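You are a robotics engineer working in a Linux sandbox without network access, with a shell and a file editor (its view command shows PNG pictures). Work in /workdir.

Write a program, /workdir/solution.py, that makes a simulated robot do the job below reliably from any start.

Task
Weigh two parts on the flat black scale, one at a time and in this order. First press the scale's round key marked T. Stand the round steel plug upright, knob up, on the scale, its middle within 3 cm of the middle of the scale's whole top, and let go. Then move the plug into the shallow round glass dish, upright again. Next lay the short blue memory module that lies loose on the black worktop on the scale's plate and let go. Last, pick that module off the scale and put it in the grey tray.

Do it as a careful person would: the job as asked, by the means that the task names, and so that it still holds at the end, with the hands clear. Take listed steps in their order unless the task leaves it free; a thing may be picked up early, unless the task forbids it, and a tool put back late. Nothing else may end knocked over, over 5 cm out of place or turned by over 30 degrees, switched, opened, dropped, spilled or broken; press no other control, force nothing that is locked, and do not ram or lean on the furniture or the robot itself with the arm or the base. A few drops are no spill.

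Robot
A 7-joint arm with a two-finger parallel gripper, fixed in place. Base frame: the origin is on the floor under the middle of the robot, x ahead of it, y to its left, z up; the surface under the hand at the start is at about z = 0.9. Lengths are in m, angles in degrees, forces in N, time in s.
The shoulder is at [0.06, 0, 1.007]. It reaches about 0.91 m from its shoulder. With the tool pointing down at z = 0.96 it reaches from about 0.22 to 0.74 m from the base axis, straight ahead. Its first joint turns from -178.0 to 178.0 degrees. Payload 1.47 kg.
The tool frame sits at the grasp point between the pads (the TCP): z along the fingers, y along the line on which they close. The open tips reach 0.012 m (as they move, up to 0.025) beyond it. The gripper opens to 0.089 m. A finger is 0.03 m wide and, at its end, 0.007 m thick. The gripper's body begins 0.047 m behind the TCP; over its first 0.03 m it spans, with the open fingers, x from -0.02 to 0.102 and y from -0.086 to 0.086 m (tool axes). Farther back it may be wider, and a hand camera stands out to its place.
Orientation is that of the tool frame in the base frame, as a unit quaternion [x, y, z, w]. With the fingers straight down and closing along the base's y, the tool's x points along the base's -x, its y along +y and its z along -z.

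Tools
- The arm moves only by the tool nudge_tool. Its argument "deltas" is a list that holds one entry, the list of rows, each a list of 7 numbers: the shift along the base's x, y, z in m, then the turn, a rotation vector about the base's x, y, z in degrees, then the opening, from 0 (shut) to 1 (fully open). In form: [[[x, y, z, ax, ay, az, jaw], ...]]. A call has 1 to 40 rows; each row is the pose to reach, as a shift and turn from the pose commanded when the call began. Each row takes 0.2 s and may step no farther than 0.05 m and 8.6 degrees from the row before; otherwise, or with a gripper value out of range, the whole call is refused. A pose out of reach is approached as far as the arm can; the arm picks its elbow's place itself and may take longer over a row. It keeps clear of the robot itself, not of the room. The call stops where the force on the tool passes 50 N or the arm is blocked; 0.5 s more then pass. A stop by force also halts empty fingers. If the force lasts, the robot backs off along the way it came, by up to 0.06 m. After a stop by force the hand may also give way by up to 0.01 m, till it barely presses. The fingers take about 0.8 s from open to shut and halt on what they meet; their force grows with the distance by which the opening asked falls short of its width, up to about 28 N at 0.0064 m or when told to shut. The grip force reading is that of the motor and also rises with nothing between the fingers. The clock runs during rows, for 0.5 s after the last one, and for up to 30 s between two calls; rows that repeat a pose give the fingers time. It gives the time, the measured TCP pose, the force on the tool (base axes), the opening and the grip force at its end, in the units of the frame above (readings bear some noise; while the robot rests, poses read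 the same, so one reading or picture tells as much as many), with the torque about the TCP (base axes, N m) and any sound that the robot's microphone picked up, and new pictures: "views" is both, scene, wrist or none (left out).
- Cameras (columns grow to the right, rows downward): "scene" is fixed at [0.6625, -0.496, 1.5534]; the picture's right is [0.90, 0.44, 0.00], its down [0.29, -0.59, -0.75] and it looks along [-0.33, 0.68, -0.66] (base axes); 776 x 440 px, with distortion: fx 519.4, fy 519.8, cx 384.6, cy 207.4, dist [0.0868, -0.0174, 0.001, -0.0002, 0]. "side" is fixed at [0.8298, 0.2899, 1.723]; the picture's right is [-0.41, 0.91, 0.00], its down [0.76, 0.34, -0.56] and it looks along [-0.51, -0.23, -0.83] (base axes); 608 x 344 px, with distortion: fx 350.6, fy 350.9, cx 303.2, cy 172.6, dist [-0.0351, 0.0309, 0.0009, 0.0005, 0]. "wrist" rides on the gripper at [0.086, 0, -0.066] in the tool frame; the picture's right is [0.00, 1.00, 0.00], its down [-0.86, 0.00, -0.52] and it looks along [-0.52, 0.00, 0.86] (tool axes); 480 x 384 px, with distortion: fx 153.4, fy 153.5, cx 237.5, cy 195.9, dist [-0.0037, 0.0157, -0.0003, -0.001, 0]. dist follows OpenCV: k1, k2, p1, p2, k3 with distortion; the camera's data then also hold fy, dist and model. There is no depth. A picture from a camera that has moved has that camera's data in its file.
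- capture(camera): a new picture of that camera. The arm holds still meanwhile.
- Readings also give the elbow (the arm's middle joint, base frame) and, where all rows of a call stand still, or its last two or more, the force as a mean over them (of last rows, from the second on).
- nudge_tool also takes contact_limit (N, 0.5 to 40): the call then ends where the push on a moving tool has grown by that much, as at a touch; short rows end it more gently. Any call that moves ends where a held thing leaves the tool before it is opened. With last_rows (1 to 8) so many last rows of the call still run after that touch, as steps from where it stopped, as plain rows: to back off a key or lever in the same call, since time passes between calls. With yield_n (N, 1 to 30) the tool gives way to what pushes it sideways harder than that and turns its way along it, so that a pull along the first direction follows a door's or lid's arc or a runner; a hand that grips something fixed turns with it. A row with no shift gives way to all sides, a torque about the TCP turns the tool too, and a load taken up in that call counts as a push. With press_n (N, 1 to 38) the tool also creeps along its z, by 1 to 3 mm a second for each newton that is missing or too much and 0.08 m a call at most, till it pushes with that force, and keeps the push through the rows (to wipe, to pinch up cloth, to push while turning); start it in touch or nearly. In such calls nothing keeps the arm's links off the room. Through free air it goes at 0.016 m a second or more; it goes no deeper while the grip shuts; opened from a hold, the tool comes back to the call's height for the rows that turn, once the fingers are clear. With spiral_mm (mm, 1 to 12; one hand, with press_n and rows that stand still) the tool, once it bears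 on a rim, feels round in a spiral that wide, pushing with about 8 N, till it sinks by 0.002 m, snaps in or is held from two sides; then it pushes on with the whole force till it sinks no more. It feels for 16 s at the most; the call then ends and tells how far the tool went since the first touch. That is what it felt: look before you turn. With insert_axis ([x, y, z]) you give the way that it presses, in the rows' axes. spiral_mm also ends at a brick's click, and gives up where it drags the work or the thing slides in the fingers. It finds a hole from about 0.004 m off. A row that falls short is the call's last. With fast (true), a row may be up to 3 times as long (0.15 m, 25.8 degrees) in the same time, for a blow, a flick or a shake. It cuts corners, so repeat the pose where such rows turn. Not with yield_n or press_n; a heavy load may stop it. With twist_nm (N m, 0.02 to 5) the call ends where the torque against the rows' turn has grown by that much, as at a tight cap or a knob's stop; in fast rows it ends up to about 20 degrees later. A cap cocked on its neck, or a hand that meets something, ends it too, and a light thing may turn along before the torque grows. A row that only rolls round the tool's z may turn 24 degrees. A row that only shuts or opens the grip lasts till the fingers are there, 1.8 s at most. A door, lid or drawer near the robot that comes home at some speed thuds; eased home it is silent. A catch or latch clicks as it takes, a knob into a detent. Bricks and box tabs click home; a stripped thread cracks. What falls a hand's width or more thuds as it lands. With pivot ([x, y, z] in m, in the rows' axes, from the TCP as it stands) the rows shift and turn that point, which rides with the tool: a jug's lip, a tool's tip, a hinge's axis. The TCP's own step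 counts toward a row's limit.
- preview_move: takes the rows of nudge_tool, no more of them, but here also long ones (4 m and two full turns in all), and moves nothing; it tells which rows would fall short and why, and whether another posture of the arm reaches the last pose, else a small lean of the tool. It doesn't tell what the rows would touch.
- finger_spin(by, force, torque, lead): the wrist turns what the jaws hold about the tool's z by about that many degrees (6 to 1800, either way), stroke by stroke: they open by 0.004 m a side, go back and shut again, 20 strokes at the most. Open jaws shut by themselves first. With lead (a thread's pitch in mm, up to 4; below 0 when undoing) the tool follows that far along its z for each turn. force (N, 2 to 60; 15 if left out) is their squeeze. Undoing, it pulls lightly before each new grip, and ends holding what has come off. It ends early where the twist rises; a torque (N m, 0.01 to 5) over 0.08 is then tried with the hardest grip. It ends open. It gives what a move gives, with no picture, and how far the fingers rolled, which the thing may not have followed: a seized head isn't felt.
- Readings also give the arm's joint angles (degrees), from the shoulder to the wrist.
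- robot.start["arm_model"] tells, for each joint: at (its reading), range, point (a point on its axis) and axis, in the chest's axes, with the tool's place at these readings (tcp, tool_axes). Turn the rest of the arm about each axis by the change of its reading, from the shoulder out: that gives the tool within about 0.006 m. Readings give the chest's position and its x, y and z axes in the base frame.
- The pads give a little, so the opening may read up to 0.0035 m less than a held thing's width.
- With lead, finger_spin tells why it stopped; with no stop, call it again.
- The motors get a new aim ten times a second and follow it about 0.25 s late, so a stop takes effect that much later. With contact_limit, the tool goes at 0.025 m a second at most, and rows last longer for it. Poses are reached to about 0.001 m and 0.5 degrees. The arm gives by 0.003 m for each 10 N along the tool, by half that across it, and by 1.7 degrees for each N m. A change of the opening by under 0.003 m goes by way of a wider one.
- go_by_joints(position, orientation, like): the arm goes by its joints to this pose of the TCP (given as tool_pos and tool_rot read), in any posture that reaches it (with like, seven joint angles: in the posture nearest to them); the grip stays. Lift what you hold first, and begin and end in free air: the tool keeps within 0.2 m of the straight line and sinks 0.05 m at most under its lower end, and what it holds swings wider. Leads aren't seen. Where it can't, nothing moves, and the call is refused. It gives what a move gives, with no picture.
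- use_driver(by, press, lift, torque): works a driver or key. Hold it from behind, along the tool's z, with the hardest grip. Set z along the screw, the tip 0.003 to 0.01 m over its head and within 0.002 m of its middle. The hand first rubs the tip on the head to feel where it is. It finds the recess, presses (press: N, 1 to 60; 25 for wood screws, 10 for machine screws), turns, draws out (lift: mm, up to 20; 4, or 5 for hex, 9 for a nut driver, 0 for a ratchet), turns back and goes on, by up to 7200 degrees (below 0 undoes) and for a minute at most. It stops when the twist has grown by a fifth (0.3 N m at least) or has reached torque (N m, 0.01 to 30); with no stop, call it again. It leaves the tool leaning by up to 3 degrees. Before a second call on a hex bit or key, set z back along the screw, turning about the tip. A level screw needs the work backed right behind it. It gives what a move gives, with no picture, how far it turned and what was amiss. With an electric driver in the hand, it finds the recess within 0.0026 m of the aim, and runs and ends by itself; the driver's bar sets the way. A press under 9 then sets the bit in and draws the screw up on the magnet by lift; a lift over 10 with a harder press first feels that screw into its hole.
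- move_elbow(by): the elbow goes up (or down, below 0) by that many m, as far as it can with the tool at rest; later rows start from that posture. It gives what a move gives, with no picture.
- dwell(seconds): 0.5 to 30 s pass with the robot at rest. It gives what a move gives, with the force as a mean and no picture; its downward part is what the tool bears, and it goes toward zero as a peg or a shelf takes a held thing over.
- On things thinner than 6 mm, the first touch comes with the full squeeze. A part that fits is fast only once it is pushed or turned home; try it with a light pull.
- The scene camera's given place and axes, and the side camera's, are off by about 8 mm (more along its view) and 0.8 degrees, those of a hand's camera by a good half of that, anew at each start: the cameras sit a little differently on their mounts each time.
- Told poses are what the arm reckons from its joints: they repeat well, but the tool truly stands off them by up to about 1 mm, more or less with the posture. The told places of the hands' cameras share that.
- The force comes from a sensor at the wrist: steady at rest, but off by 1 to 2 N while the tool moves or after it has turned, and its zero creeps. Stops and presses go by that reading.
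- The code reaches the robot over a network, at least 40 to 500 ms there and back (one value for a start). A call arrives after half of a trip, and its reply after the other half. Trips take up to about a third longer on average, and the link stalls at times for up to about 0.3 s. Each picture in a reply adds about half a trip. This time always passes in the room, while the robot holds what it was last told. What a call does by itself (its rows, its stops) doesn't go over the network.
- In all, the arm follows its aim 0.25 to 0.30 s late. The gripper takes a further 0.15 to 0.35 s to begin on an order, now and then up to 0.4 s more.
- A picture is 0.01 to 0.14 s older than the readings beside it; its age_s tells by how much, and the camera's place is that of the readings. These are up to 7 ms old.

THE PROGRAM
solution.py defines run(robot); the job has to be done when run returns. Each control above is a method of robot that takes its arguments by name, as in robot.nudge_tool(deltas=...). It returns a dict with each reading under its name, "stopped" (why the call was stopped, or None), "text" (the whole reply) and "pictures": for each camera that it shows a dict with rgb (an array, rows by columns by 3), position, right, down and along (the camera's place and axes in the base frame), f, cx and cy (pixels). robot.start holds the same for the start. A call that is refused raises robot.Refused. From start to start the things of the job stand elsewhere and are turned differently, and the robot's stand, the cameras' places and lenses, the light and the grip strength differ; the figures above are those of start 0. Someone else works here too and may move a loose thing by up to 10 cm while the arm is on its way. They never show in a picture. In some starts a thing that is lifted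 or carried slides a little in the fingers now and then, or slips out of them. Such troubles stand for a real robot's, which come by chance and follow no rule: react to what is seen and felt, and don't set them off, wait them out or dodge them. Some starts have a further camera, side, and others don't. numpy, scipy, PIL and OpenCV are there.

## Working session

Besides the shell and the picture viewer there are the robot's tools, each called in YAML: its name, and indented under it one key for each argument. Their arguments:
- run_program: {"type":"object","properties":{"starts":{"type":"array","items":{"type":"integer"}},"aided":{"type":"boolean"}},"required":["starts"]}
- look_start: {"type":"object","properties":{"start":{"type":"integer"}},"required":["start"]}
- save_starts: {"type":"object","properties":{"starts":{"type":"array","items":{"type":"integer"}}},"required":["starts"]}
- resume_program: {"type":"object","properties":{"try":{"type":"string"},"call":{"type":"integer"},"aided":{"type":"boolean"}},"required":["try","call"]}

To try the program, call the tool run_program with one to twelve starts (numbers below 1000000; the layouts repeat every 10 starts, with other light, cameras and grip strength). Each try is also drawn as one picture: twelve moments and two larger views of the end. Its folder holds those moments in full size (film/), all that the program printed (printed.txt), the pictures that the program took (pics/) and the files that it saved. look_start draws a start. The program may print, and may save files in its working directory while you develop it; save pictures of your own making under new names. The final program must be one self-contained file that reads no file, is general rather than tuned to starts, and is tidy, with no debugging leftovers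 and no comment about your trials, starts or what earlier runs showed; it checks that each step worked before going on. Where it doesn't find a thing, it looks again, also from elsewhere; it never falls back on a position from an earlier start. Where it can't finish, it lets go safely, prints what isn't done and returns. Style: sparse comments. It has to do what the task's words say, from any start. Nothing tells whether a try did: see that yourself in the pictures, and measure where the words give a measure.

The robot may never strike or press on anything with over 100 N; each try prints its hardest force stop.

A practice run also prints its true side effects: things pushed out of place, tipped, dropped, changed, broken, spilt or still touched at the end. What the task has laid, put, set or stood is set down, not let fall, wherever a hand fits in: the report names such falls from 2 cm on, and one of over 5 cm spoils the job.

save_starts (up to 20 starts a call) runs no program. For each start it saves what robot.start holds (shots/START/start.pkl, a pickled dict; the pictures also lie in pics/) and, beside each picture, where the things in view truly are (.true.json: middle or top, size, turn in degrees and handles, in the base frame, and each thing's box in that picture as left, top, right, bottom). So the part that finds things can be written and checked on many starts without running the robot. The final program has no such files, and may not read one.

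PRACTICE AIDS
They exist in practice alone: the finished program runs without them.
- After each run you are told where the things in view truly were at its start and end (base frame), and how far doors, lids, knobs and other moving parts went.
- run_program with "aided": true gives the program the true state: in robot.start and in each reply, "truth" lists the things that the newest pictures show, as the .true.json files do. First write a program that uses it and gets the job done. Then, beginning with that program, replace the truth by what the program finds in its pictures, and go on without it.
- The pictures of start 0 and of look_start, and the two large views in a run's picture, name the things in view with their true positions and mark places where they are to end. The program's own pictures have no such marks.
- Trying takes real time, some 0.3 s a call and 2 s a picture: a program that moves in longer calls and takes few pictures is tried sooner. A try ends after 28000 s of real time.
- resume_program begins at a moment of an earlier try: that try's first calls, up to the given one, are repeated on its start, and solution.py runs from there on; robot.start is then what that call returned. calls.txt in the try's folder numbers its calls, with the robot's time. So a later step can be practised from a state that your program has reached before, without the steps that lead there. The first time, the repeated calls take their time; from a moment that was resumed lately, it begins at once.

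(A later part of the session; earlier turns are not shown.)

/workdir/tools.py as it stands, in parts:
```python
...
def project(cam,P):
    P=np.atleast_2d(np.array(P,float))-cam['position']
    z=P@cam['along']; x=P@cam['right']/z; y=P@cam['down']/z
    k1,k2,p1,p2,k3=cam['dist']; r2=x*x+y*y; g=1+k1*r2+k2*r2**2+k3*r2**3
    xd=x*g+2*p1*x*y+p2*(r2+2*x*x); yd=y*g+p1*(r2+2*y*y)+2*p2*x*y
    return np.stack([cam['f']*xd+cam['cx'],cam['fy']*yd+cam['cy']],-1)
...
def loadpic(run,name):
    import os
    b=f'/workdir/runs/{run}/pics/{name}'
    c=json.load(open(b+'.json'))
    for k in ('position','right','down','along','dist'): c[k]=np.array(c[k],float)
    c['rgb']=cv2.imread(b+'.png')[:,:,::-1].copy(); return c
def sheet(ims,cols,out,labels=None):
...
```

```bash
cd /workdir; grep -v -E "bench scale \[|0.386, 0.253" runs/004_start2/printed.txt | cut -c1-190 | awk '!(/^ +(plug|glass|laptop)/ && seen[$0]++)' | head -80; ls runs/004_start2/pics/*.png | xargs -n1 basename | tr '\n' ' '
```

```text
t 8.0 to [ 0.615 -0.099  1.   ] err [ 0.1 -0.5  0.7] [0.1  0.06 0.21] F [1.9, -1.7, 1.0] op 0.0 22.6 M [0.25, 0.26, 0.0]  []
t 9.2 to [ 0.615 -0.099  0.953] err [-0.1  0.1  0.1] [ 0.06 -0.1   0.21] F [1.9, -1.4, 0.8] op 0.0 23.0 M [0.22, 0.28, 0.0]  []
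t 13.9 to [ 0.615 -0.099  0.938] err [0.  0.1 6.5] [ 0.06 -0.1   0.21] F [0.2, 0.0, 2.1] op 0.0 21.6 M [0.01, 0.02, 0.01] stopped in row 19: the force on the tool []
time_s: 13.9
tool_pos: [0.615, -0.0989, 0.9445]
tool_rot: [-0.501, 0.866, 0.0, 0.001]
force: [0.2, 0.0, 2.1]
moment: [0.01, 0.02, 0.01]
opening: 0.0
gripper_force: 21.6
joint angles: [2.6, 19.4, -14.9, 96.4, 5.5, 64.8, 106.1]
elbow: [0.206, -0.007, 1.2661]
joints allow a turn about the tool's z of: [70.0, -290.0]
chest position: [0.0001, -0.0002, 1.0071]
chest axes: [[1.0, 0.0, 0.0], [0.0, 1.0, 0.0], [0.0, 0.0, 1.0]]
heard: click
stopped in row 19: the force on the tool changed by as much as was asked; the commanded pose now lies on the row's line, as far along as the tool got
t 15.8 to [ 0.615 -0.099  1.03 ] err [-0.2  0.1 -0.4] [0. 0. 0.] F [0.1, -0.1, 0.1] op 0.0486 0.1 M [0.01, 0.01, -0.01]  []
t 18.3 to [0.403 0.038 1.03 ] err [-0.4 -0.7 -0.6] [ 0.05 -0.25 -0.13] F [0.6, -0.6, 0.4] op 0.0486 0.0 M [0.08, 0.08, 0.0]  []
t 19.5 to [0.403 0.038 0.96 ] err [ 0.  -0.1 -0.8] [ 0.07 -0.09 -0.13] F [0.3, -0.4, 0.1] op 0.0486 0.2 M [0.07, 0.04, 0.0]  []
t 26.3 to [0.403 0.038 0.93 ] err [0.1 0.3 0.7] [ 0.07 -0.09 -0.13] F [0.6, 0.1, 2.1] op 0.0483 0.0 M [-0.02, 0.0, -0.02]  []
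t 27.4 to [0.403 0.038 0.933] err [-0.2  0.2 -1.8] [ 0.07 -0.09 -0.13] F [-0.2, 0.2, 0.0] op 0.0486 0.0 M [-0.02, -0.03, 0.0]  []
t 29.0 to [0.403 0.038 0.933] err [0.1 0.3 0. ] [ 0.07 -0.09 -0.13] F [-0.1, -0.1, 1.8] op 0.0201 28.4 M [-0.01, -0.02, -0.01]  []
       plug [0.403, 0.038, 0.913] -64.0 0 [0.9, 0.927]
       glass dish [0.352, 0.126, 0.907] 137.0 0 [0.9, 0.915]
       laptop memory module [0.631, 0.268, 0.905] 117.0 2 [0.902, 0.907]
t 31.2 to [0.403 0.038 1.02 ] err [-0.5 -0.6 -0.8] [ 0.07 -0.09 -0.13] F [0.0, -0.1, -0.6] op 0.0201 28.3 M [0.02, -0.01, 0.0]  []
       plug [0.403, 0.038, 1.0] -64.0 0 [0.986, 1.013]
t 34.2 to [ 6.356e-01 -4.000e-04  1.020e+00] err [-0.2  0.  -0.1] [-0.13  0.19  0.09] F [-0.2, 0.2, -0.7] op 0.0201 27.9 M [-0.03, -0.03, -0.01]  []
t 36.0 to [ 6.356e-01 -4.000e-04  9.570e-01] err [-0.6 -0.1 -0.2] [-0.04  0.25  0.25] F [-0.1, 0.2, -0.5] op 0.0201 28.6 M [-0.02, -0.02, 0.0]  []
t 39.2 to [ 6.356e-01 -4.000e-04  9.450e-01] err [-0.4  0.   6.8] [-0.07  0.09  0.25] F [-0.1, -0.2, 0.5] op 0.0201 27.9 M [0.02, -0.01, 0.0] stopped in row 12: the force on the tool []
t 41.6 to [ 6.352e-01 -4.000e-04  9.518e-01] err [ 0.1  0.  -1. ] [0. 0. 0.] F [0.3, -0.1, -0.1] op 0.0486 0.0 M [0.01, 0.04, 0.01]  []
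t 43.8 to [ 6.356e-01 -4.000e-04  1.020e+00] err [-0.1  0.  -1. ] [0. 0. 0.] F [-0.1, 0.0, 0.0] op 0.0486 0.1 M [0.0, -0.01, 0.0]  []
       plug [0.635, -0.001, 0.931] -71.0 0 [0.918, 0.945]
t 45.1 to [ 6.356e-01 -4.000e-04  9.518e-01] err [ 0.1 -0.1 -0.1] [0. 0. 0.] F [0.0, -0.1, 0.4] op 0.0486 0.1 M [0.01, 0.01, 0.0]  []
t 47.2 to [ 6.356e-01 -4.000e-04  9.518e-01] err [ 0.6 -0.3 -0.1] [0. 0. 0.] F [-0.6, 0.2, 2.4] op 0.0201 28.1 M [-0.03, -0.01, 0.01]  []
t 49.0 to [ 6.356e-01 -4.000e-04  1.020e+00] err [ 0.6 -0.3 -0.7] [0. 0. 0.] F [0.2, 0.0, -0.4] op 0.0201 27.7 M [0.0, 0.03, 0.01]  []
t 51.5 to [0.352 0.126 1.02 ] err [-0.4 -0.1 -1.4] [ 0.08  0.08 -0.1 ] F [0.9, -0.5, -0.3] op 0.0201 27.8 M [0.08, 0.13, 0.0]  []
t 53.4 to [0.352 0.126 0.954] err [ 0.1  0.  -1. ] [ 0.16  0.   -0.26] F [0.6, -0.6, -0.4] op 0.0201 28.2 M [0.09, 0.1, 0.01]  []
       plug [0.352, 0.126, 0.934] -48.0 0 [0.92, 0.947]
t 56.5 to [0.352 0.126 0.929] err [ 0.5  0.1 18.7] [ 0.16  0.   -0.26] F [-0.1, 0.2, 0.5] op 0.0201 27.8 M [0.01, -0.01, 0.0] stopped in row 11: the force on the tool []
       plug [0.353, 0.126, 0.928] -48.0 0 [0.914, 0.942]
t 58.3 to [0.3525 0.1261 0.9477] err [0. 0. 0.] [0. 0. 0.] F [0.4, -0.1, 0.1] op 0.0486 0.0 M [0.0, 0.06, 0.0]  []
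t 59.7 to [0.352 0.126 1.03 ] err [-0.7 -0.3 -0.3] [0. 0. 0.] F [0.0, 0.2, -0.4] op 0.0486 0.0 M [-0.04, -0.01, 0.0]  []
       plug [0.352, 0.125, 0.923] -48.0 10 [0.902, 0.945]
       glass dish [0.353, 0.126, 0.907] 137.0 0 [0.9, 0.915]
t 63.0 to [0.631 0.268 1.03 ] err [-0.2 -0.8  0.8] [0.06 0.1  0.23] F [0.3, -0.4, -0.1] op 0.0395 0.1 M [0.05, 0.05, 0.0]  []
t 65.1 to [0.631 0.268 0.94 ] err [-0.3 -0.4  0. ] [0.06 0.1  0.23] F [0.4, -0.5, 0.1] op 0.0395 0.1 M [0.07, 0.06, 0.0]  []
t 70.0 to [0.631 0.268 0.92 ] err [ 0.1 -0.1  9.7] [0.06 0.1  0.23] F [-0.1, -0.1, 0.9] op 0.0395 0.1 M [0.0, 0.02, 0.01] stopped in row 19: the force on the tool []
       laptop memory module [0.631, 0.268, 0.905] 117.0 2 [0.903, 0.907]
t 71.2 to [0.631  0.268  0.9304] err [ 0.2 -0.1  0.1] [0. 0. 0.] F [0.1, 0.1, 0.1] op 0.0395 0.1 M [-0.02, 0.02, 0.0]  []
t 73.1 to [0.631  0.268  0.9304] err [0.3 0.2 1.7] [ 0.04 -0.16 -0.  ] F [0.9, 0.0, 2.9] op 0.0 21.9 M [0.04, 0.06, 0.01]  []
       laptop memory module [0.62, 0.262, 0.904] 119.0 2 [0.902, 0.907]
t 74.7 to [0.631  0.268  0.9404] err [-0.4 -0.3 -6.2] [0. 0. 0.] F [0.0, 0.1, 0.1] op 0.0 22.8 M [-0.01, 0.0, 0.0] stopped in row 4: the held thing left th []
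t 76.7 to [0.631 0.268 1.02 ] err [-0.8  0.2  0.6] [0. 0. 0.] F [0.3, -0.2, 0.4] op 0.0 22.6 M [0.03, 0.04, 0.0]  []
       laptop memory module [0.618, 0.262, 0.904] 119.0 6 [0.9, 0.907]
t 79.3 to [0.649 0.013 1.02 ] err [-0.2 -0.2  0.2] [ 0.16 -0.01 -0.02] F [-0.6, 0.5, 0.1] op 0.0 22.1 M [-0.08, -0.08, 0.0]  []
t 80.7 to [0.649 0.013 0.951] err [-0.1  0.5  0.5] [ 0.16 -0.01  0.06] F [-0.6, 0.7, 0.0] op 0.0 23.0 M [-0.11, -0.09, 0.0]  []
t 84.5 to [0.649 0.013 0.938] err [-0.3  0.4  5.7] [ 0.16 -0.01  0.06] F [-0.3, -0.2, 0.9] op 0.0 22.5 M [0.02, 0.02, -0.01] stopped in row 15: the force on the tool []
t 86.3 to [0.6487 0.0134 0.9437] err [ 0.   0.  -0.1] [0. 0. 0.] F [-0.1, -0.1, 0.1] op 0.0399 0.0 M [0.02, -0.01, 0.0]  []
t 88.4 to [0.649 0.013 1.   ] err [ 0.1  0.2 -0.6] [0. 0. 0.] F [0.0, -0.1, 0.0] op 0.0399 0.1 M [0.02, 0.0, 0.0]  []
t 89.8 to [0.649 0.013 0.951] err [-0.2 -0.2  0.1] [0. 0. 0.] F [-0.1, -0.1, 0.6] op 0.0399 0.0 M [0.01, -0.01, 0.0]  []
t 93.5 to [0.649 0.013 0.938] err [-0.2  0.3  5.5] [0. 0. 0.] F [-0.2, -0.3, 0.8] op 0.0399 0.0 M [0.03, 0.01, 0.0] stopped in row 15: the force on the tool []
t 94.7 to [0.649  0.013  0.9442] err [-0.5 -0.8  0.4] [0. 0. 0.] F [-0.1, -0.2, 0.0] op 0.0399 0.0 M [0.03, -0.01, 0.0]  []
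t 96.2 to [0.649  0.013  0.9442] err [-0.5 -0.7  0.4] [0. 0. 0.] F [0.2, -0.2, 0.0] op 0.0 22.9 M [0.04, 0.03, 0.01]  []
t 98.2 to [0.649 0.013 1.02 ] err [ 0.5 -0.9 -0.4] [0. 0. 0.] F [0.0, -0.2, -0.1] op 0.0 22.4 M [0.04, 0.01, 0.0]  []
t 100.6 to [0.4533 0.2127 1.02  ] err [-0.7 -0.  -0.7] [-0.26 -0.02  0.08] F [0.8, -1.3, 0.1] op 0.0 22.9 M [0.21, 0.13, 0.0]  []
t 102.2 to [0.4533 0.2127 0.937 ] err [ 0.4 -0.3  0. ] [-0.21  0.09  0.08] F [0.9, -1.1, 0.7] op 0.0 22.6 M [0.17, 0.13, 0.01]  []
t 105.8 to [0.4533 0.2127 0.92  ] err [-0.1 -0.3  9.2] [-0.21  0.09 -0.03] F [-0.2, 0.0, 0.5] op 0.0 22.6 M [-0.01, -0.02, 0.0] stopped in row 14: the force on the tool []
t 107.8 to [0.4532 0.2124 0.9292] err [ 0.  -0.1 -0.1] [0. 0. 0.] F [-0.1, 0.2, 0.2] op 0.0399 0.1 M [-0.02, -0.01, 0.0]  []
t 109.3 to [0.4533 0.2127 1.05  ] err [-0.1 -0.9  0.6] [ 0.06 -0.15  0.  ] F [0.1, 0.3, 0.0] op 0.0399 0.1 M [-0.05, 0.01, 0.0]  []
       laptop memory module [0.394, 0.261, 0.905] -38.0 0 [0.904, 0.906]
000_scene.png 000_side.png 000_wrist.png 007_wrist.png 011_wrist.png 014_wrist.png 015_scene.png 015_wrist.png 021_wrist.png 026_wrist.png 028_wrist.png 029_wrist.png 032_wrist.png 035_scene.png 035_wrist.png 036_wrist.png 039_wrist.png 041_scene.png 041_wrist.png 044_wrist.png 047_wrist.png 050_wrist.png 052_wrist.png 054_wrist.png 055_wrist.png 058_wrist.png 061_scene.png 061_wrist.png 
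```

```bash
cd /workdir
python3 -c "
from tools import *
def crop(c,P,k):
    p=project(c,P)[0]; M=np.array([[k,0,250-k*p[0]],[0,k,250-k*p[1]]])
    return cv2.warpAffine(c['rgb'],M,(500,500),flags=cv2.INTER_CUBIC)
L=lambda n: loadpic('004_start2',n)
M=[.631,.268,.905];D=[.352,.126,.915]
ims=[crop(L('021_wrist'),[.636,0,.918],2),crop(L('029_wrist'),D,4),crop(L('032_wrist'),D,6),crop(L('036_wrist'),M,4),crop(L('039_wrist'),M,4),crop(L('035_scene'),[.631,.268,.95],3)]
sheet(ims,3,'v/a.png')
"
```

```text
(no output)
```

View /workdir/v/a.png

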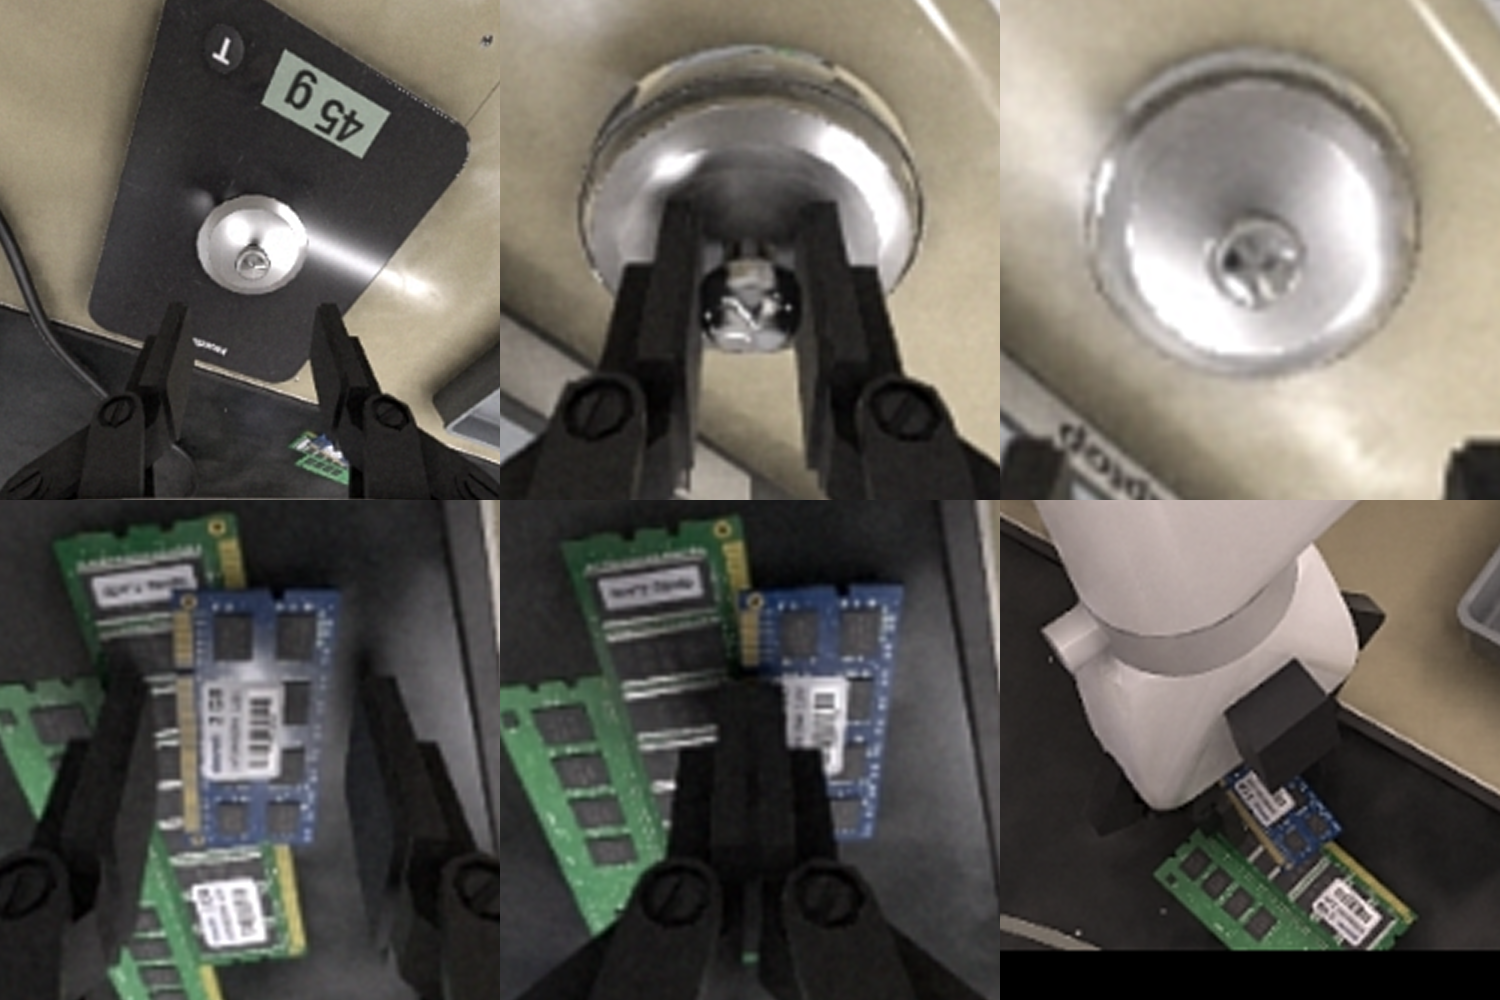

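```bash
cd /workdir; cat > solution.py <<'E'
import numpy as np
from scipy.spatial.transform import Rotation as Rot

def down(yaw, pitch=0, roll=0):
    return Rot.from_euler('z', yaw, degrees=True) * Rot.from_quat([0, 1, 0, 0]) * Rot.from_euler('yx', [pitch, roll], degrees=True)
def reach(w): return np.interp(w,[0,.018,.03,.04,.0486,.062,.0707,.089],[.0256,.026,.0258,.0252,.0243,.022,.0196,.0135])
class Arm:
    def __init__(s, robot):
        s.r = robot; s.last = robot.start; s.jaw = 1.0; s.sync()
    def sync(s):
        s.p = np.array(s.last['tool_pos']); s.R = Rot.from_quat(s.last['tool_rot'])
    def joints(s, p, yaw):
        az = np.degrees(np.arctan2(p[1], p[0]-.06))
        s.last = s.r.go_by_joints(position=list(map(float,p)), orientation=down(yaw).as_quat().tolist(), like=[az,-5,0,90,0,95,180-(yaw-az)])
        s.sync()
    def path(s, poses, jaw=None, **kw):
        jaw = s.jaw if jaw is None else jaw
        rows = [[*(np.array(p)-s.p), *(R*s.R.inv()).as_rotvec(degrees=True), jaw] for p,R in poses]
        s.last = s.r.nudge_tool(deltas=[np.array(rows).tolist()], **kw)
        s.jaw = jaw; p,R=poses[-1]; p=np.array(p)
        e = np.array(s.last['tool_pos'])-p
        er = (Rot.from_quat(s.last['tool_rot'])*R.inv()).as_rotvec(degrees=True)
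        print(s.last['time_s'],s.last['tool_pos'],'err',(e*1000).round(1),er.round(1),'F',s.last['force'],'op',s.last['opening'],s.last['gripper_force'],(s.last['stopped'] or '')[11:30])
        if s.last['stopped']: s.sync()
        else: s.p, s.R = p, R
        return s.last
    def move(s, p=None, R=None, jaw=None, step=.04, hold=0, **kw):
        p = s.p if p is None else np.array(p, float); R = s.R if R is None else R
        d = p - s.p; rv = (R * s.R.inv()).as_rotvec()
        n = int(max(1, np.ceil(np.linalg.norm(d)/step), np.ceil(np.degrees(np.linalg.norm(rv))/8)))
        poses = [(s.p+d*k/n, Rot.from_rotvec(rv*k/n)*s.R) for k in range(1, n+1)]
        return s.path(poses+[poses[-1]]*hold, jaw, **kw)
    def tips(s):
        w=s.last['opening']; R=Rot.from_quat(s.last['tool_rot'])
        return [min((R.apply([0,k*(w/2+t),reach(w)])+s.last['tool_pos'])[2] for t in (0,.007)) for k in (1,-1)]

def run(robot):
    T = {}; YAW={}
    for t in robot.start['truth']:
        if t['name']=='laptop memory module' and t['size'][2]<.0025: continue
        T[t['name']] = np.array(t.get('centre', t.get('top'))); YAW[t['name']]=t.get('yaw')
    def tr(*names):
        for t in a.last.get('truth',[]):
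            if t['name'] in names and t['size'][2]>.0025: print('      ',t['name'],t['centre'],t['yaw'],t['tilt'],t['foot_top_z'])
    a = Arm(robot)
    az = lambda p: np.degrees(np.arctan2(p[1], p[0]-.06))
    at = lambda p,z: np.array([p[0],p[1],z])
    a.joints([.42,.13,1.2], 110)
    P = T['plug']; y = az(P)+70
    a.move(at(P,1.03), down(y), jaw=.55)
    a.move(at(P,.935), hold=2)
    a.move(jaw=0); d=a.last['tool_pos'][2]-.9
    a.move(at(P,.98), hold=3, views='wrist')
    D = T['glass dish']+np.array([.002,.002,0]); y=az(D)+70
    u = -down(y).apply([1,0,0])
    def pose(s, z, tilt):
        R=down(y,-tilt)
        if R.apply([1,0,0])[2]<0: R=down(y,tilt)
        return at(D,z)+u*s-R.apply([-.034,0,d]), R
    a.move(at(D,.98), down(y))
    a.move(*pose(.027,.921,15), hold=2, views='wrist'); tr('plug','glass dish')
    a.move(*pose(.027,.911,15), step=.001, contact_limit=3, views='wrist'); tr('plug','glass dish')
    a.move(*pose(.039,.911,15), step=.0015, views='wrist'); tr('plug','glass dish')
    a.path([pose(.039+.003*k,.911,15*(1-k)) for k in np.linspace(0,1,16)], contact_limit=4, views='wrist'); tr('plug','glass dish')
    a.move(*pose(.0415,.897,0), step=.0008, contact_limit=3, views='wrist'); tr('plug','glass dish')
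    a.move(jaw=.4)
    a.move(at(D,1.0), views='wrist'); tr('plug','glass dish')
    M = T['laptop memory module']; mod='laptop memory module'
    def hand(c,z,y,roll,w=.038):
        R=down(y,0,roll); return at(c,z)-R.apply([0,0,reach(w)]), R
    a.move(at(M,1.0), down(117), jaw=.43)
    H=[]
    for roll in (10,-10):
        a.move(*hand(M,.915,117,roll), hold=1)
        a.move(*hand(M,.898,117,roll), step=.0007, contact_limit=2.5); print('   tips',a.tips()); H.append(a.tips())
        a.move(a.p+[0,0,.006])
    h=np.min(H,0); roll=np.degrees(np.arctan2(h[1]-h[0],.038))*(1 if H[0][0]<H[0][1] else -1); print(h,roll)
    roll*=.8
    a.move(*hand(M,h.mean()+.005,117,roll), hold=1)
    a.move(*hand(M,h.mean()-.004,117,roll), step=.0005, contact_limit=2.5, views='wrist'); print('   tips',a.tips()); tr(mod,'memory module')
    a.move(jaw=0, views='wrist'); tr(mod); print('   tips',a.tips())
    a.move(a.p+[0,0,.01],step=.003)
    a.move(at(M,.972), hold=3, views='wrist'); tr(mod)
    C = T['bench scale pan']; y=az(C)+80
    a.move(at(C,.972), down(y,0,0), views='wrist'); tr(mod)
    a.move(*hand(C,.924,y,0))
    a.move(*hand(C,.914,y,0), step=.0005, contact_limit=2.5, views='wrist'); tr(mod); print('   tips',a.tips())
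    a.move(a.p+[0,0,.0007])
    a.move(jaw=.43)
    a.move(at(C,1.0), hold=5, views='wrist'); tr(mod)
    a.move(*hand(C,.924,y,0))
    a.move(*hand(C,.914,y,0), step=.0005, contact_limit=2.5); print('   tips',a.tips())
    a.move(jaw=0, views='wrist'); tr(mod)
    a.move(at(C,.972), hold=3, views='wrist'); tr(mod)
    Y = T['laptop tray']; ang=np.radians(YAW['laptop tray']); Y=Y+.04*np.array([np.cos(ang),np.sin(ang),0]); y=YAW['laptop tray']%180
    a.move(at(Y,.972), down(y), views='wrist')
    a.move(*hand(Y,.910,y,0))
    a.move(*hand(Y,.898,y,0), step=.0005, contact_limit=2.5, views='wrist'); tr(mod,'laptop tray'); print('   tips',a.tips())
    a.move(a.p+[0,0,.0012])
    a.move(jaw=.43)
    a.move(at(Y,1.05), views='wrist'); tr(mod,'laptop tray')
E
```

```text
(no output)
```

run_program:
  starts: [2]
  aided: true

```text
start 2: the program ran to its end; ended at 89 s after 41 calls; force stops 0; side effects: none; picture: runs/005_start2/film.png
truly, at the start (base frame, m): bench scale tare button middle [0.615, -0.099, 0.919], slid to -0.0 (shut 0.0, open 0.002); plug middle [0.403, 0.038, 0.913], turned -64.0 degrees; bench scale pan top [0.649, 0.013, 0.918], turned -45.0 degrees; glass dish middle [0.352, 0.126, 0.907], turned 137.0 degrees; laptop memory module middle [0.631, 0.268, 0.905], turned 117.0 degrees; laptop tray middle [0.425, 0.241, 0.916], turned -45.0 degrees; laptop memory module middle [0.386, 0.253, 0.905], turned -38.0 degrees; bench scale middle [0.636, 0.0, 0.909], turned -45.0 degrees; memory module middle [0.63, 0.291, 0.902], turned -54.0 degrees; memory module middle [0.634, 0.332, 0.901], turned -54.0 degrees; thick silicone tubing middle [0.638, 0.461, 1.087]
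truly, at the end (base frame, m): bench scale tare button middle [0.615, -0.099, 0.919], slid to -0.0 (shut 0.0, open 0.002); plug middle [0.354, 0.136, 0.917], turned -47.0 degrees; bench scale pan top [0.649, 0.013, 0.918], turned -45.0 degrees; glass dish middle [0.353, 0.136, 0.907], turned 139.0 degrees; laptop memory module middle [0.453, 0.213, 0.906], turned 135.0 degrees; laptop tray middle [0.425, 0.241, 0.916], turned -45.0 degrees; laptop memory module middle [0.386, 0.253, 0.905], turned -38.0 degrees; memory module middle [0.626, 0.29, 0.901], turned -54.0 degrees; memory module middle [0.634, 0.332, 0.901], turned -54.0 degrees; thin PTFE tubing middle [0.607, 0.428, 0.972]; flow cell middle [0.563, 0.453, 0.943], turned -66.0 degrees; thick silicone tubing middle [0.723, 0.344, 0.969]; thick silicone tubing middle [0.638, 0.461, 1.087]; bench scale middle [0.636, 0.0, 0.909], turned -45.0 degrees; thick silicone tubing middle [0.666, 0.422, 0.937]; memory module middle [0.458, 0.515, 0.933], turned -71.0 degrees
truly, parts that move: bench scale tare button slides from 0 (shut) to 2 (open) mm: -0 at the start, -0 to -0 on the way, -0 at the end; white tube clamp turns from 0 (shut) to 60 (open) degrees: -0 at the start, -0 to -0 on the way, -0 at the end; tube clamp catch slides from 0 (shut) to 5 (open) mm: -0 at the start, -0 to -0 on the way, -0 at the end; reverse key slides from 0 (shut) to 2 (open) mm: -0 at the start, -0 to -0 on the way, -0 at the end; zero key slides from 0 (shut) to 2 (open) mm: -0 at the start, -0 to -0 on the way, -0 at the end; run key slides from 0 (shut) to 2 (open) mm: -0 at the start, -0 to -0 on the way, -0 at the end
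51]
59.2 [0.6488, 0.0145, 0.971] err [-0.2  1.5 -1. ] [-0.1 -0.1 -0. ] F [-0.6, 1.5, -0.4] op 0.03 27.7 
       laptop memory module [0.649, 0.015, 0.947] 81.0 3 [0.945, 0.95]
60.5 [0.6489, 0.0131, 0.9487] err [-0.1  0.1 -0.6] [-0.2 -0.1 -0. ] F [-0.6, 1.0, -0.8] op 0.03 28.0 
64.4 [0.649, 0.0129, 0.9443] err [ 0.  -0.1  5. ] [-0.2 -0.1 -0. ] F [0.0, -0.2, 0.8] op 0.03 28.1 row 15: the force o
       laptop memory module [0.649, 0.013, 0.921] 81.0 3 [0.918, 0.923]
   tips [np.float64(0.9184334068083762), np.float64(0.9185457516156842)]
65.5 [0.6488, 0.013, 0.9451] err [-0.2  0.1  0.1] [ 0.  0. -0.] F [-0.3, 0.0, 0.2] op 0.03 27.7 
66.9 [0.6489, 0.013, 0.9455] err [-0.1  0.1  0.5] [-0.1 -0.1 -0. ] F [0.1, 0.1, 0.1] op 0.038 0.1 
69.1 [0.6492, 0.0134, 1.0001] err [0.2 0.4 0.1] [-0.1 -0.1 -0. ] F [0.0, 0.1, 0.1] op 0.038 0.2 
       laptop memory module [0.649, 0.013, 0.92] 81.0 0 [0.918, 0.921]
70.4 [0.6495, 0.0135, 0.9498] err [0.5 0.5 0.5] [-0.1  0.2 -0. ] F [0.0, 0.4, 0.3] op 0.038 0.1 
74.4 [0.649, 0.0132, 0.9437] err [0.  0.2 4.4] [-0.1  0.2 -0. ] F [0.0, -0.1, 0.8] op 0.038 0.0 row 16: the force o
   tips [np.float64(0.9184296842240015), np.float64(0.9183124908639585)]
76.0 [0.649, 0.0133, 0.9444] err [0.  0.1 0.7] [ 0.1 -0.1 -0. ] F [0.6, -0.2, 1.9] op 0.03 27.6 
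       laptop memory module [0.649, 0.013, 0.92] 81.0 0 [0.918, 0.921]
77.7 [0.649, 0.0135, 0.9719] err [ 0.   0.5 -0.1] [ 0.  0. -0.] F [-0.1, -0.2, 0.1] op 0.03 27.5 
       laptop memory module [0.649, 0.013, 0.947] 81.0 0 [0.945, 0.949]
80.0 [0.4534, 0.2126, 0.9716] err [ 0.1 -0.1 -0.4] [ 0.   0.4 -0. ] F [1.2, -1.0, -0.1] op 0.03 27.9 
81.1 [0.4537, 0.2131, 0.9358] err [0.4 0.4 0.5] [ 0.1  0.1 -0.2] F [0.8, -1.2, 0.4] op 0.03 28.3 
84.8 [0.4532, 0.2126, 0.9303] err [-0.1 -0.1  7. ] [ 0.1  0.2 -0.2] F [-0.2, -0.1, 0.7] op 0.03 27.6 row 14: the force o
       laptop memory module [0.453, 0.213, 0.906] 135.0 0 [0.904, 0.908]
       laptop tray [0.425, 0.241, 0.916] -45.0 0 [0.9, 0.932]
   tips [np.float64(0.9045232606122341), np.float64(0.9044663938666525)]
86.0 [0.4534, 0.2127, 0.9313] err [ 0.2  0.1 -0.2] [ 0.1 -0.  -0. ] F [-0.1, -0.1, 0.1] op 0.03 28.1 
87.4 [0.4535, 0.2128, 0.9314] err [ 0.3  0.2 -0.1] [ 0.1 -0.  -0. ] F [-0.1, -0.1, 0.0] op 0.038 0.2 
88.8 [0.4532, 0.2127, 1.0501] err [-0.1 -0.   0.1] [ 0.1 -0.1 -0. ] F [0.0, -0.4, -0.2] op 0.038 0.0 
       laptop memory module [0.453, 0.213, 0.906] 135.0 0 [0.904, 0.907]
       laptop tray [0.425, 0.241, 0.916] -45.0 0 [0.9, 0.932]
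```

```bash
cd /workdir; d=$(ls -d runs/* | tail -1); head -52 $d/printed.txt | sed 's/np.float64//g' | cut -c1-150
```

```text
7.1 [0.4024, 0.0381, 1.0302] err [-0.6  0.1  0.2] [0.1 0.1 0.3] F [1.8, -1.4, 0.3] op 0.0486 0.0 
8.9 [0.4034, 0.0383, 0.9348] err [ 0.4  0.3 -0.2] [ 0.2 -0.   0.3] F [2.2, -1.8, 0.3] op 0.0486 0.1 
10.5 [0.4034, 0.0384, 0.935] err [0.4 0.4 0. ] [ 0.2 -0.   0.3] F [2.5, -1.8, 0.6] op 0.0201 27.5 
12.3 [0.4027, 0.0382, 0.9802] err [-0.3  0.2  0.2] [ 0.1 -0.1  0.3] F [2.2, -1.9, 0.1] op 0.0201 27.8 
14.0 [0.3538, 0.1282, 0.9803] err [-0.2  0.2  0.3] [0.4 0.1 0.4] F [2.6, -2.4, 0.3] op 0.0201 27.5 
15.6 [0.3536, 0.1314, 0.9641] err [-0.2  0.2  0.5] [0.2 0.  0.2] F [2.9, -2.1, 0.0] op 0.0201 27.5 
       plug [0.354, 0.126, 0.943] -46.0 15 [0.918, 0.968]
       glass dish [0.352, 0.126, 0.907] 137.0 0 [0.9, 0.915]
18.7 [0.3537, 0.1313, 0.954] err [-0.1  0.1  0.4] [0.4 0.  0.2] F [-0.1, 0.0, -0.6] op 0.0201 28.0 
       plug [0.354, 0.126, 0.933] -46.0 15 [0.908, 0.958]
       glass dish [0.352, 0.126, 0.907] 137.0 0 [0.9, 0.915]
21.5 [0.3533, 0.1431, 0.9535] err [ 0.2 -0.1 -0.1] [0.2 0.  0.2] F [0.0, 0.0, -0.6] op 0.0201 28.1 
       plug [0.354, 0.138, 0.933] -46.0 15 [0.907, 0.958]
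       glass dish [0.354, 0.134, 0.907] 140.0 0 [0.9, 0.915]
25.7 [0.3534, 0.1362, 0.9462] err [-0.1  0.2  0.2] [ 0.1 -0.1  0.2] F [-0.3, 0.0, 0.1] op 0.0201 28.6 
       plug [0.353, 0.136, 0.925] -47.0 0 [0.911, 0.938]
       glass dish [0.353, 0.136, 0.907] 139.0 0 [0.9, 0.915]
29.1 [0.3536, 0.136, 0.939] err [0.1 0.5 7. ] [ 0.1 -0.1  0.2] F [0.1, 0.0, 0.4] op 0.0201 27.6 row 13: the force o
       plug [0.354, 0.136, 0.918] -47.0 0 [0.904, 0.931]
       glass dish [0.353, 0.136, 0.907] 139.0 0 [0.9, 0.915]
30.8 [0.3536, 0.136, 0.939] err [0. 0. 0.] [-0.1  0.1 -0. ] F [0.0, -0.1, 0.1] op 0.0357 0.0 
32.0 [0.3532, 0.1278, 0.9992] err [-0.8 -0.2 -0.8] [ 0. -0.  0.] F [-0.2, -0.1, -0.2] op 0.0357 0.1 
       plug [0.354, 0.136, 0.917] -47.0 0 [0.904, 0.931]
       glass dish [0.353, 0.136, 0.907] 139.0 0 [0.9, 0.915]
34.5 [0.6313, 0.2677, 1.0001] err [ 0.3 -0.3  0.1] [ 0. -0. -0.] F [1.2, -0.6, 0.2] op 0.0376 0.0 
35.9 [0.6272, 0.2659, 0.94] err [ 0.1 -0.1  0.1] [-0.2  0.2  0.1] F [0.6, -0.7, 0.0] op 0.0376 0.0 
40.1 [0.6271, 0.2658, 0.9293] err [ 0.  -0.2  6.4] [-0.2  0.2  0.1] F [0.2, 0.0, 0.4] op 0.0376 0.1 row 17: the force o
   tips [(0.8999564857390545), (0.9075019832798226)]
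41.1 [0.627, 0.2656, 0.9356] err [-0.1 -0.2  0.3] [-0.  0.  0.] F [0.2, 0.0, -0.1] op 0.0376 0.1 
42.7 [0.6348, 0.2701, 0.9393] err [-0.1  0.1 -0.6] [ 0.4 -0.2  0.1] F [-0.4, 0.9, 0.2] op 0.0376 0.1 
46.2 [0.6349, 0.2703, 0.9338] err [-0.   0.3 10.9] [ 0.4 -0.2 -0. ] F [-0.3, -0.3, 1.0] op 0.0376 0.0 row 13: the force o
   tips [(0.911946608096052), (0.9045085591089327)]
47.2 [0.635, 0.2705, 0.9389] err [ 0.1  0.2 -0.9] [0. 0. 0.] F [0.0, 0.3, -0.2] op 0.0376 0.1 
[0.89995649 0.90450856] 6.83099113914319
48.6 [0.6287, 0.2665, 0.9317] err [-0.2 -0.4 -0.7] [-0.2  0.1  0. ] F [0.4, -0.4, -0.6] op 0.0376 0.1 
52.0 [0.6285, 0.2668, 0.9278] err [-0.4 -0.1  4.4] [-0.2  0.2  0. ] F [0.2, 0.0, 0.9] op 0.0376 0.1 row 13: the force o
   tips [(0.9002422465713988), (0.9042460498196735)]
       laptop memory module [0.631, 0.268, 0.905] 117.0 2 [0.903, 0.907]
       memory module [0.63, 0.291, 0.902] -54.0 2 [0.9, 0.904]
53.6 [0.6285, 0.2664, 0.9282] err [ 0.  -0.4  0.4] [ 0.1 -0.1  0. ] F [0.1, 0.2, 1.3] op 0.03 28.1 
       laptop memory module [0.63, 0.268, 0.905] 117.0 2 [0.903, 0.907]
   tips [(0.9004958647056178), (0.9038801673188503)]
55.3 [0.6285, 0.2667, 0.9377] err [ 0.  -0.1 -0.1] [ 0.  -0.2 -0. ] F [0.0, 0.0, -0.1] op 0.03 28.0 
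56.9 [0.6309, 0.2677, 0.9722] err [-0.1 -0.3  0.2] [ 0.  -0.2 -0. ] F [0.1, -0.1, -0.2] op 0.03 27.9 
       laptop memory module [0.633, 0.269, 0.949] 117.0 2 [0.946, 0.951]
59.2 [0.6488, 0.0145, 0.971] err [-0.2  1.5 -1. ] [-0.1 -0.1 -0. ] F [-0.6, 1.5, -0.4] op 0.03 27.7 
       laptop memory module [0.649, 0.015, 0.947] 81.0 3 [0.945, 0.95]
60.5 [0.6489, 0.0131, 0.9487] err [-0.1  0.1 -0.6] [-0.2 -0.1 -0. ] F [-0.6, 1.0, -0.8] op 0.03 28.0 
64.4 [0.649, 0.0129, 0.9443] err [ 0.  -0.1  5. ] [-0.2 -0.1 -0. ] F [0.0, -0.2, 0.8] op 0.03 28.1 row 15: the force o
       laptop memory module [0.649, 0.013, 0.921] 81.0 3 [0.918, 0.923]
   tips [(0.9184334068083762), (0.9185457516156842)]
65.5 [0.6488, 0.013, 0.9451] err [-0.2  0.1  0.1] [ 0.  0. -0.] F [-0.3, 0.0, 0.2] op 0.03 27.7 
```

```bash
cd /workdir; cp solution.py exp_aided_ok.py
cat > arm.py <<'E'

# ---------------------------------------------------------------- the arm

class GiveUp(Exception):
    pass


class Slipped(Exception):
    pass


def at(p, z):
    return np.array([p[0], p[1], z], float)


def heading(deg):
    return np.array([np.cos(np.radians(deg)), np.sin(np.radians(deg)), 0.0])


def azimuth(p):
    return np.degrees(np.arctan2(p[1], p[0] - SHOULDER_X))


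def attitude(yaw, pitch=0.0, roll=0.0):
    """Fingers down, camera on the side opposite to heading(yaw); pitch raises the camera."""
    return Rotation.from_euler('ZYX', [yaw, 180 + pitch, roll], degrees=True)


def tip_reach(width):
    """How far the fingertips stand out beyond the TCP at this opening."""
    return np.interp(width, [0, .018, .03, .04, .049, .062, .071, .089],
                     [.0256, .026, .0258, .0252, .0243, .022, .0196, .0135])


class Arm:
    """A pose is [x, y, z, yaw, pitch, roll]; yaw runs on unwrapped, as the last joint does."""

    def __init__(self, robot):
        self.robot = robot
        self.reply = robot.start
        self.width = self.opening
        self.holding = False
        self.pose = self.measured(0.0)

    @property
    def opening(self):
        return self.reply['opening']

    @property
    def position(self):
        return np.array(self.reply['tool_pos'], float)

    @property
    def rotation(self):
        return Rotation.from_quat(self.reply['tool_rot'])

    def measured(self, yaw):
        turn, pitch, roll = (attitude(yaw).inv() * self.rotation).as_euler('ZYX', degrees=True)
        return np.r_[self.position, yaw - turn, pitch, roll]

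    def unwind(self, p, yaw):
        """Goes by the joints to a posture with the elbow up and the last joint mid-range."""
        az = azimuth(p)
        self.reply = self.robot.go_by_joints(position=list(map(float, p)),
                                             orientation=attitude(yaw).as_quat().tolist(),
                                             like=[float(az), -5, 0, 90, 0, 95, float(180 - yaw + az)])
        self.pose = self.measured(yaw)

    def follow(self, poses, width=None, picture=False, **options):
        """Runs through the poses; returns False if the robot stopped on the way."""
        if width is not None:
            self.width = width
        jaw = float(np.clip(self.width / MAX_OPENING, 0, 1))
        while len(poses):
            count = 1
            while count < min(40, len(poses)) and abs(poses[count][3] - self.pose[3]) < 160:
                count += 1
            part, poses = poses[:count], poses[count:]
            back = attitude(*self.pose[3:]).inv()
            rows = [[*(q[:3] - self.pose[:3]), *(attitude(*q[3:]) * back).as_rotvec(degrees=True), jaw]
                    for q in part]
            if picture and not len(poses):
                options['views'] = 'wrist'
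            self.reply = self.robot.nudge_tool(deltas=[np.array(rows).tolist()], **options)
            if self.reply['stopped']:
                self.pose = self.measured((self.pose[3] + part[-1][3]) / 2)
                if self.holding and 'left the' in self.reply['stopped']:
                    raise Slipped
                return False
            self.pose = np.array(part[-1], float)
        return True

    def move(self, pose=None, step=.035, rest=0, **options):
        pose = self.pose if pose is None else np.array(pose, float)
        change = pose - self.pose
        count = int(np.ceil(max(1, np.linalg.norm(change[:3]) / step, np.abs(change[3:]).sum() / 7.5)))
        poses = [self.pose + change * k / count for k in range(1, count + 1)]
        return self.follow(poses + [pose] * rest, **options)

    def shift(self, dz, **options):
        return self.move(self.pose + [0, 0, dz, 0, 0, 0], **options)

    def touch(self, pose, force=2.5, step=.0006, **options):
        """Creeps toward the pose; returns whether something was met."""
        return not self.move(pose, step=step, contact_limit=force, **options)

    def tips(self):
        """Height of each fingertip's lowest edge, the one on the tool's +y side first."""
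        w = self.opening
        return np.array([min(self.rotation.apply([0, side * (w / 2 + t), tip_reach(w)])[2] for t in (0, .007))
                         for side in (1, -1)]) + self.position[2]
E
cat > head.py <<'E'
"""Weighs the steel plug and the blue memory module on the bench scale and puts them away."""
import cv2
import numpy as np
from scipy.optimize import least_squares
from scipy.spatial.transform import Rotation

TABLE = 0.9
SHOULDER_X = 0.06
MAX_OPENING = 0.0889
E
cat > dev_collect.py <<'E'

import pickle
LOG=[]
def run(robot):
    a=Arm(robot); T={}
    def upd(tag=None):
        for t in a.reply.get('truth',[]):
            n=t['name']
            if n=='laptop memory module' and t['size'][2]<.0025: n='green'
            if n in ('plug','glass dish','laptop memory module','laptop tray','bench scale','bench scale pan','bench scale tare button','green'):
                c=np.array(t.get('centre',t.get('top')))
                if n in T and not a.holding and np.linalg.norm(c[:2]-T[n]['c'][:2])>.012 and tag not in ('onscale','indish','modscale','intray'): print('MOVED',n,T[n]['c'],T[n].get('yaw'),c,t.get('yaw'),tag)
                T[n]=dict(t,c=c)
        if tag: LOG.append(dict(tag=tag,cam=a.reply['pictures']['wrist'],opening=a.opening,pos=a.position,rot=a.reply['tool_rot'],truth={k:dict(v) for k,v in T.items()}))
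    def snap(pose,tag,**kw):
        a.move(pose,rest=1,picture=True,**kw)
        if 'wrist' not in a.reply.get('pictures',{}): a.move(picture=True)
        upd(tag)
    def look(p,tag,z=1.0,off=.05,yaw=None,**kw):
        yaw=azimuth(p)+80 if yaw is None else yaw
        snap(np.r_[at(p,z)+off*heading(yaw),yaw,0,0],tag,**kw)
    def inhand(n):
        print('   inhand',n,(a.rotation.inv().apply(T[n]['c']-a.position)*1000).round(1),T[n]['tilt'],T[n]['yaw'],a.opening)
    upd()
    def tipspose(c,z,yaw,roll=0,w=.038):
        return np.r_[at(c,z)-attitude(yaw,0,roll).apply([0,0,tip_reach(w)]),yaw,0,roll]
    try:
        S=np.array([SHOULDER_X,0,0])
        a.unwind(at(S+.4*heading(25),1.18),105)
        for az in (70,45,20,-5):
            snap(np.r_[at(S+.42*heading(az),1.11),az+80,0,0],'survey',width=0)
        pan=T['bench scale pan']['c']; C=pan-.019*heading(45); disp=C-.085*heading(45)
        for rel,z,off in ((30,1.05,.02),(110,.99,.07),(200,1.04,.06),(110,1.08,0)):
            look(disp,'calib',z,off,azimuth(disp)+rel)
        look(C,'scale',1.05,.03)
        K=T['bench scale tare button']['c']; y=azimuth(K)+80
        a.move(np.r_[at(K,.975),y,0,0]); a.move(np.r_[at(K,.953),y,0,0]); a.touch(np.r_[at(K,.938),y,0,0],6); print('click' in a.reply['text'],a.tips())
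        a.shift(.06)
        def pick_plug(tag):
            look(T['plug']['c'],tag,width=.05)
            look(T['plug']['c'],tag,z=.975,off=.02)
            P=T['plug']['c']; base=T['plug']['foot_top_z'][0]; y=a.pose[3]
            a.move(np.r_[at(P,base+.06),y,0,0]); a.move(np.r_[at(P,base+.035),y,0,0],contact_limit=5,step=.005)
            a.move(width=0); a.holding=True
            snap(np.r_[at(P,.979),y,0,0],'held'); inhand('plug')
        def carry(fn,pick):
            for k in range(4):
                try:
                    pick(); fn(); return
                except Slipped:
                    print('SLIPPED',a.reply['text']); a.holding=False; a.shift(.04,width=.05); snap(a.pose,'slipped'); print({k:(v['c'],v.get('tilt')) for k,v in T.items()})
        def to_scale():
            look(C,'scale_held',.979,.07); inhand('plug'); y=a.pose[3]
            a.move(np.r_[at(C,.96),y,0,0]); a.touch(np.r_[at(C,.945),y,0,0]); print('scale touch',a.position[2])
            a.holding=False; a.move(width=.05); a.shift(.04); look(C,'onscale',1.04,.03)
        carry(to_scale,lambda:pick_plug('plug'))
        def to_dish():
            look(T['glass dish']['c'],'dish_held',.979,.085); inhand('plug')
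            look(T['glass dish']['c'],'dish_held',.979,.065); inhand('plug')
            D=T['glass dish']['c']; y=a.pose[3]; u=heading(y)
            o=a.rotation.inv().apply(T['plug']['c']-a.position)+[0,0,.0135]
            def pose(s,z,tilt): return np.r_[at(D,z)+u*s-attitude(y,tilt).apply(o+[-.034,0,0]),y,tilt,0]
            a.move(np.r_[at(D,.979),y,0,0]); a.move(pose(.028,.921,15)); print('enter',a.touch(pose(.028,.911,15),3,.001))
            a.move(pose(.038,.911,15),step=.0015)
            print('level',a.follow([pose(.038+.002*k,.911,15*(1-k)) for k in np.linspace(0,1,16)],contact_limit=4))
            a.touch(pose(.0395,.897,0),step=.0008); print('dish touch',a.position[2]-o[2])
            a.holding=False; a.move(width=.04); a.shift(.05); look(D,'indish',1.0,.05); print(T['plug']['c'],T['plug']['tilt'],T['glass dish']['c']-D)
        carry(to_dish,lambda:pick_plug('plug_on'))
        mod='laptop memory module'
        def pick_mod(tag):
            a.move(np.r_[a.pose[:2],1.03,a.pose[3:]],width=.038)
            look(T[mod]['c'],tag,1.03,.03)
            y=(T[mod]['yaw']-azimuth(T[mod]['c'])-15)%180+azimuth(T[mod]['c'])+15
            look(T[mod]['c'],tag,.97,.02,y)
            M=T[mod]['c']; b=M[2]; H=[]
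            for roll in (10,-10):
                a.move(tipspose(M,b+.01,y,roll)); a.touch(tipspose(M,b-.01,y,roll)); H.append(a.tips()); a.shift(.006)
            h=np.min(H,0); roll=.8*np.degrees(np.arctan2(h[1]-h[0],.038)); print('h',h,roll)
            a.move(tipspose(M,h.mean()+.005,y,roll)); a.touch(tipspose(M,h.mean()-.004,y,roll),step=.0005)
            a.move(width=0); a.holding=True; print('grip',a.opening)
            a.shift(.01,step=.003); snap(np.r_[at(M,.971),y,0,0],'modheld'); inhand(mod)
        def mod_scale():
            look(pan,'scale_modheld',.971,.07); inhand(mod); y=a.pose[3]
            a.move(np.r_[at(pan,.971),y,0,0]); a.move(tipspose(pan,.926,y)); a.touch(tipspose(pan,.914,y)); print(a.tips())
            a.shift(.0008); a.holding=False; a.move(width=.038); a.shift(.04); look(pan,'modscale',1.04,.03)
        carry(mod_scale,lambda:pick_mod('module'))
        def mod_tray():
            look(T['laptop tray']['c'],'tray_held',.971,.09); inhand(mod)
            Y=T['laptop tray']; s=np.sign((Y['c']-T['green']['c'])@heading(Y['yaw'])); p=Y['c']+.04*s*heading(Y['yaw'])
            y=(Y['yaw']-azimuth(p)-15)%180+azimuth(p)+15
            a.move(np.r_[at(p,.971),y,0,0]); a.move(tipspose(p,.912,y)); a.touch(tipspose(p,.898,y)); print(a.tips())
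            a.shift(.0012); a.holding=False; a.move(width=.038); a.shift(.06); look(Y['c'],'intray',1.04,.03); print(T[mod]['c'],p)
        def pm():
            if not any(l['tag']=='tray' for l in LOG): look(T['laptop tray']['c'],'tray',1.04,.03)
            pick_mod('module_on')
        carry(mod_tray,pm)
    finally:
        pickle.dump(LOG,open('log.pkl','wb'))
E
cat head.py arm.py dev_collect.py > solution.py
python3 -c "
from solution import *
import exp_aided_ok as e
print((attitude(50,10,5)*e.down(50,10,5).inv()).magnitude(), attitude(0,15).apply([1,0,0]), attitude(0,0,10).apply([0,1,0]), attitude(30).apply([1,0,0]), heading(30))
R=attitude(57,3,4); print((attitude(50).inv()*R).as_euler('ZYX',degrees=True))
"
```

```text
0.015206757046209178 [-0.96592583  0.          0.25881905] [ 2.12657685e-17  9.84807753e-01 -1.73648178e-01] [-8.66025404e-01 -5.00000000e-01 -1.22464680e-16] [0.8660254 0.5       0.       ]
[-7.  3.  4.]
```

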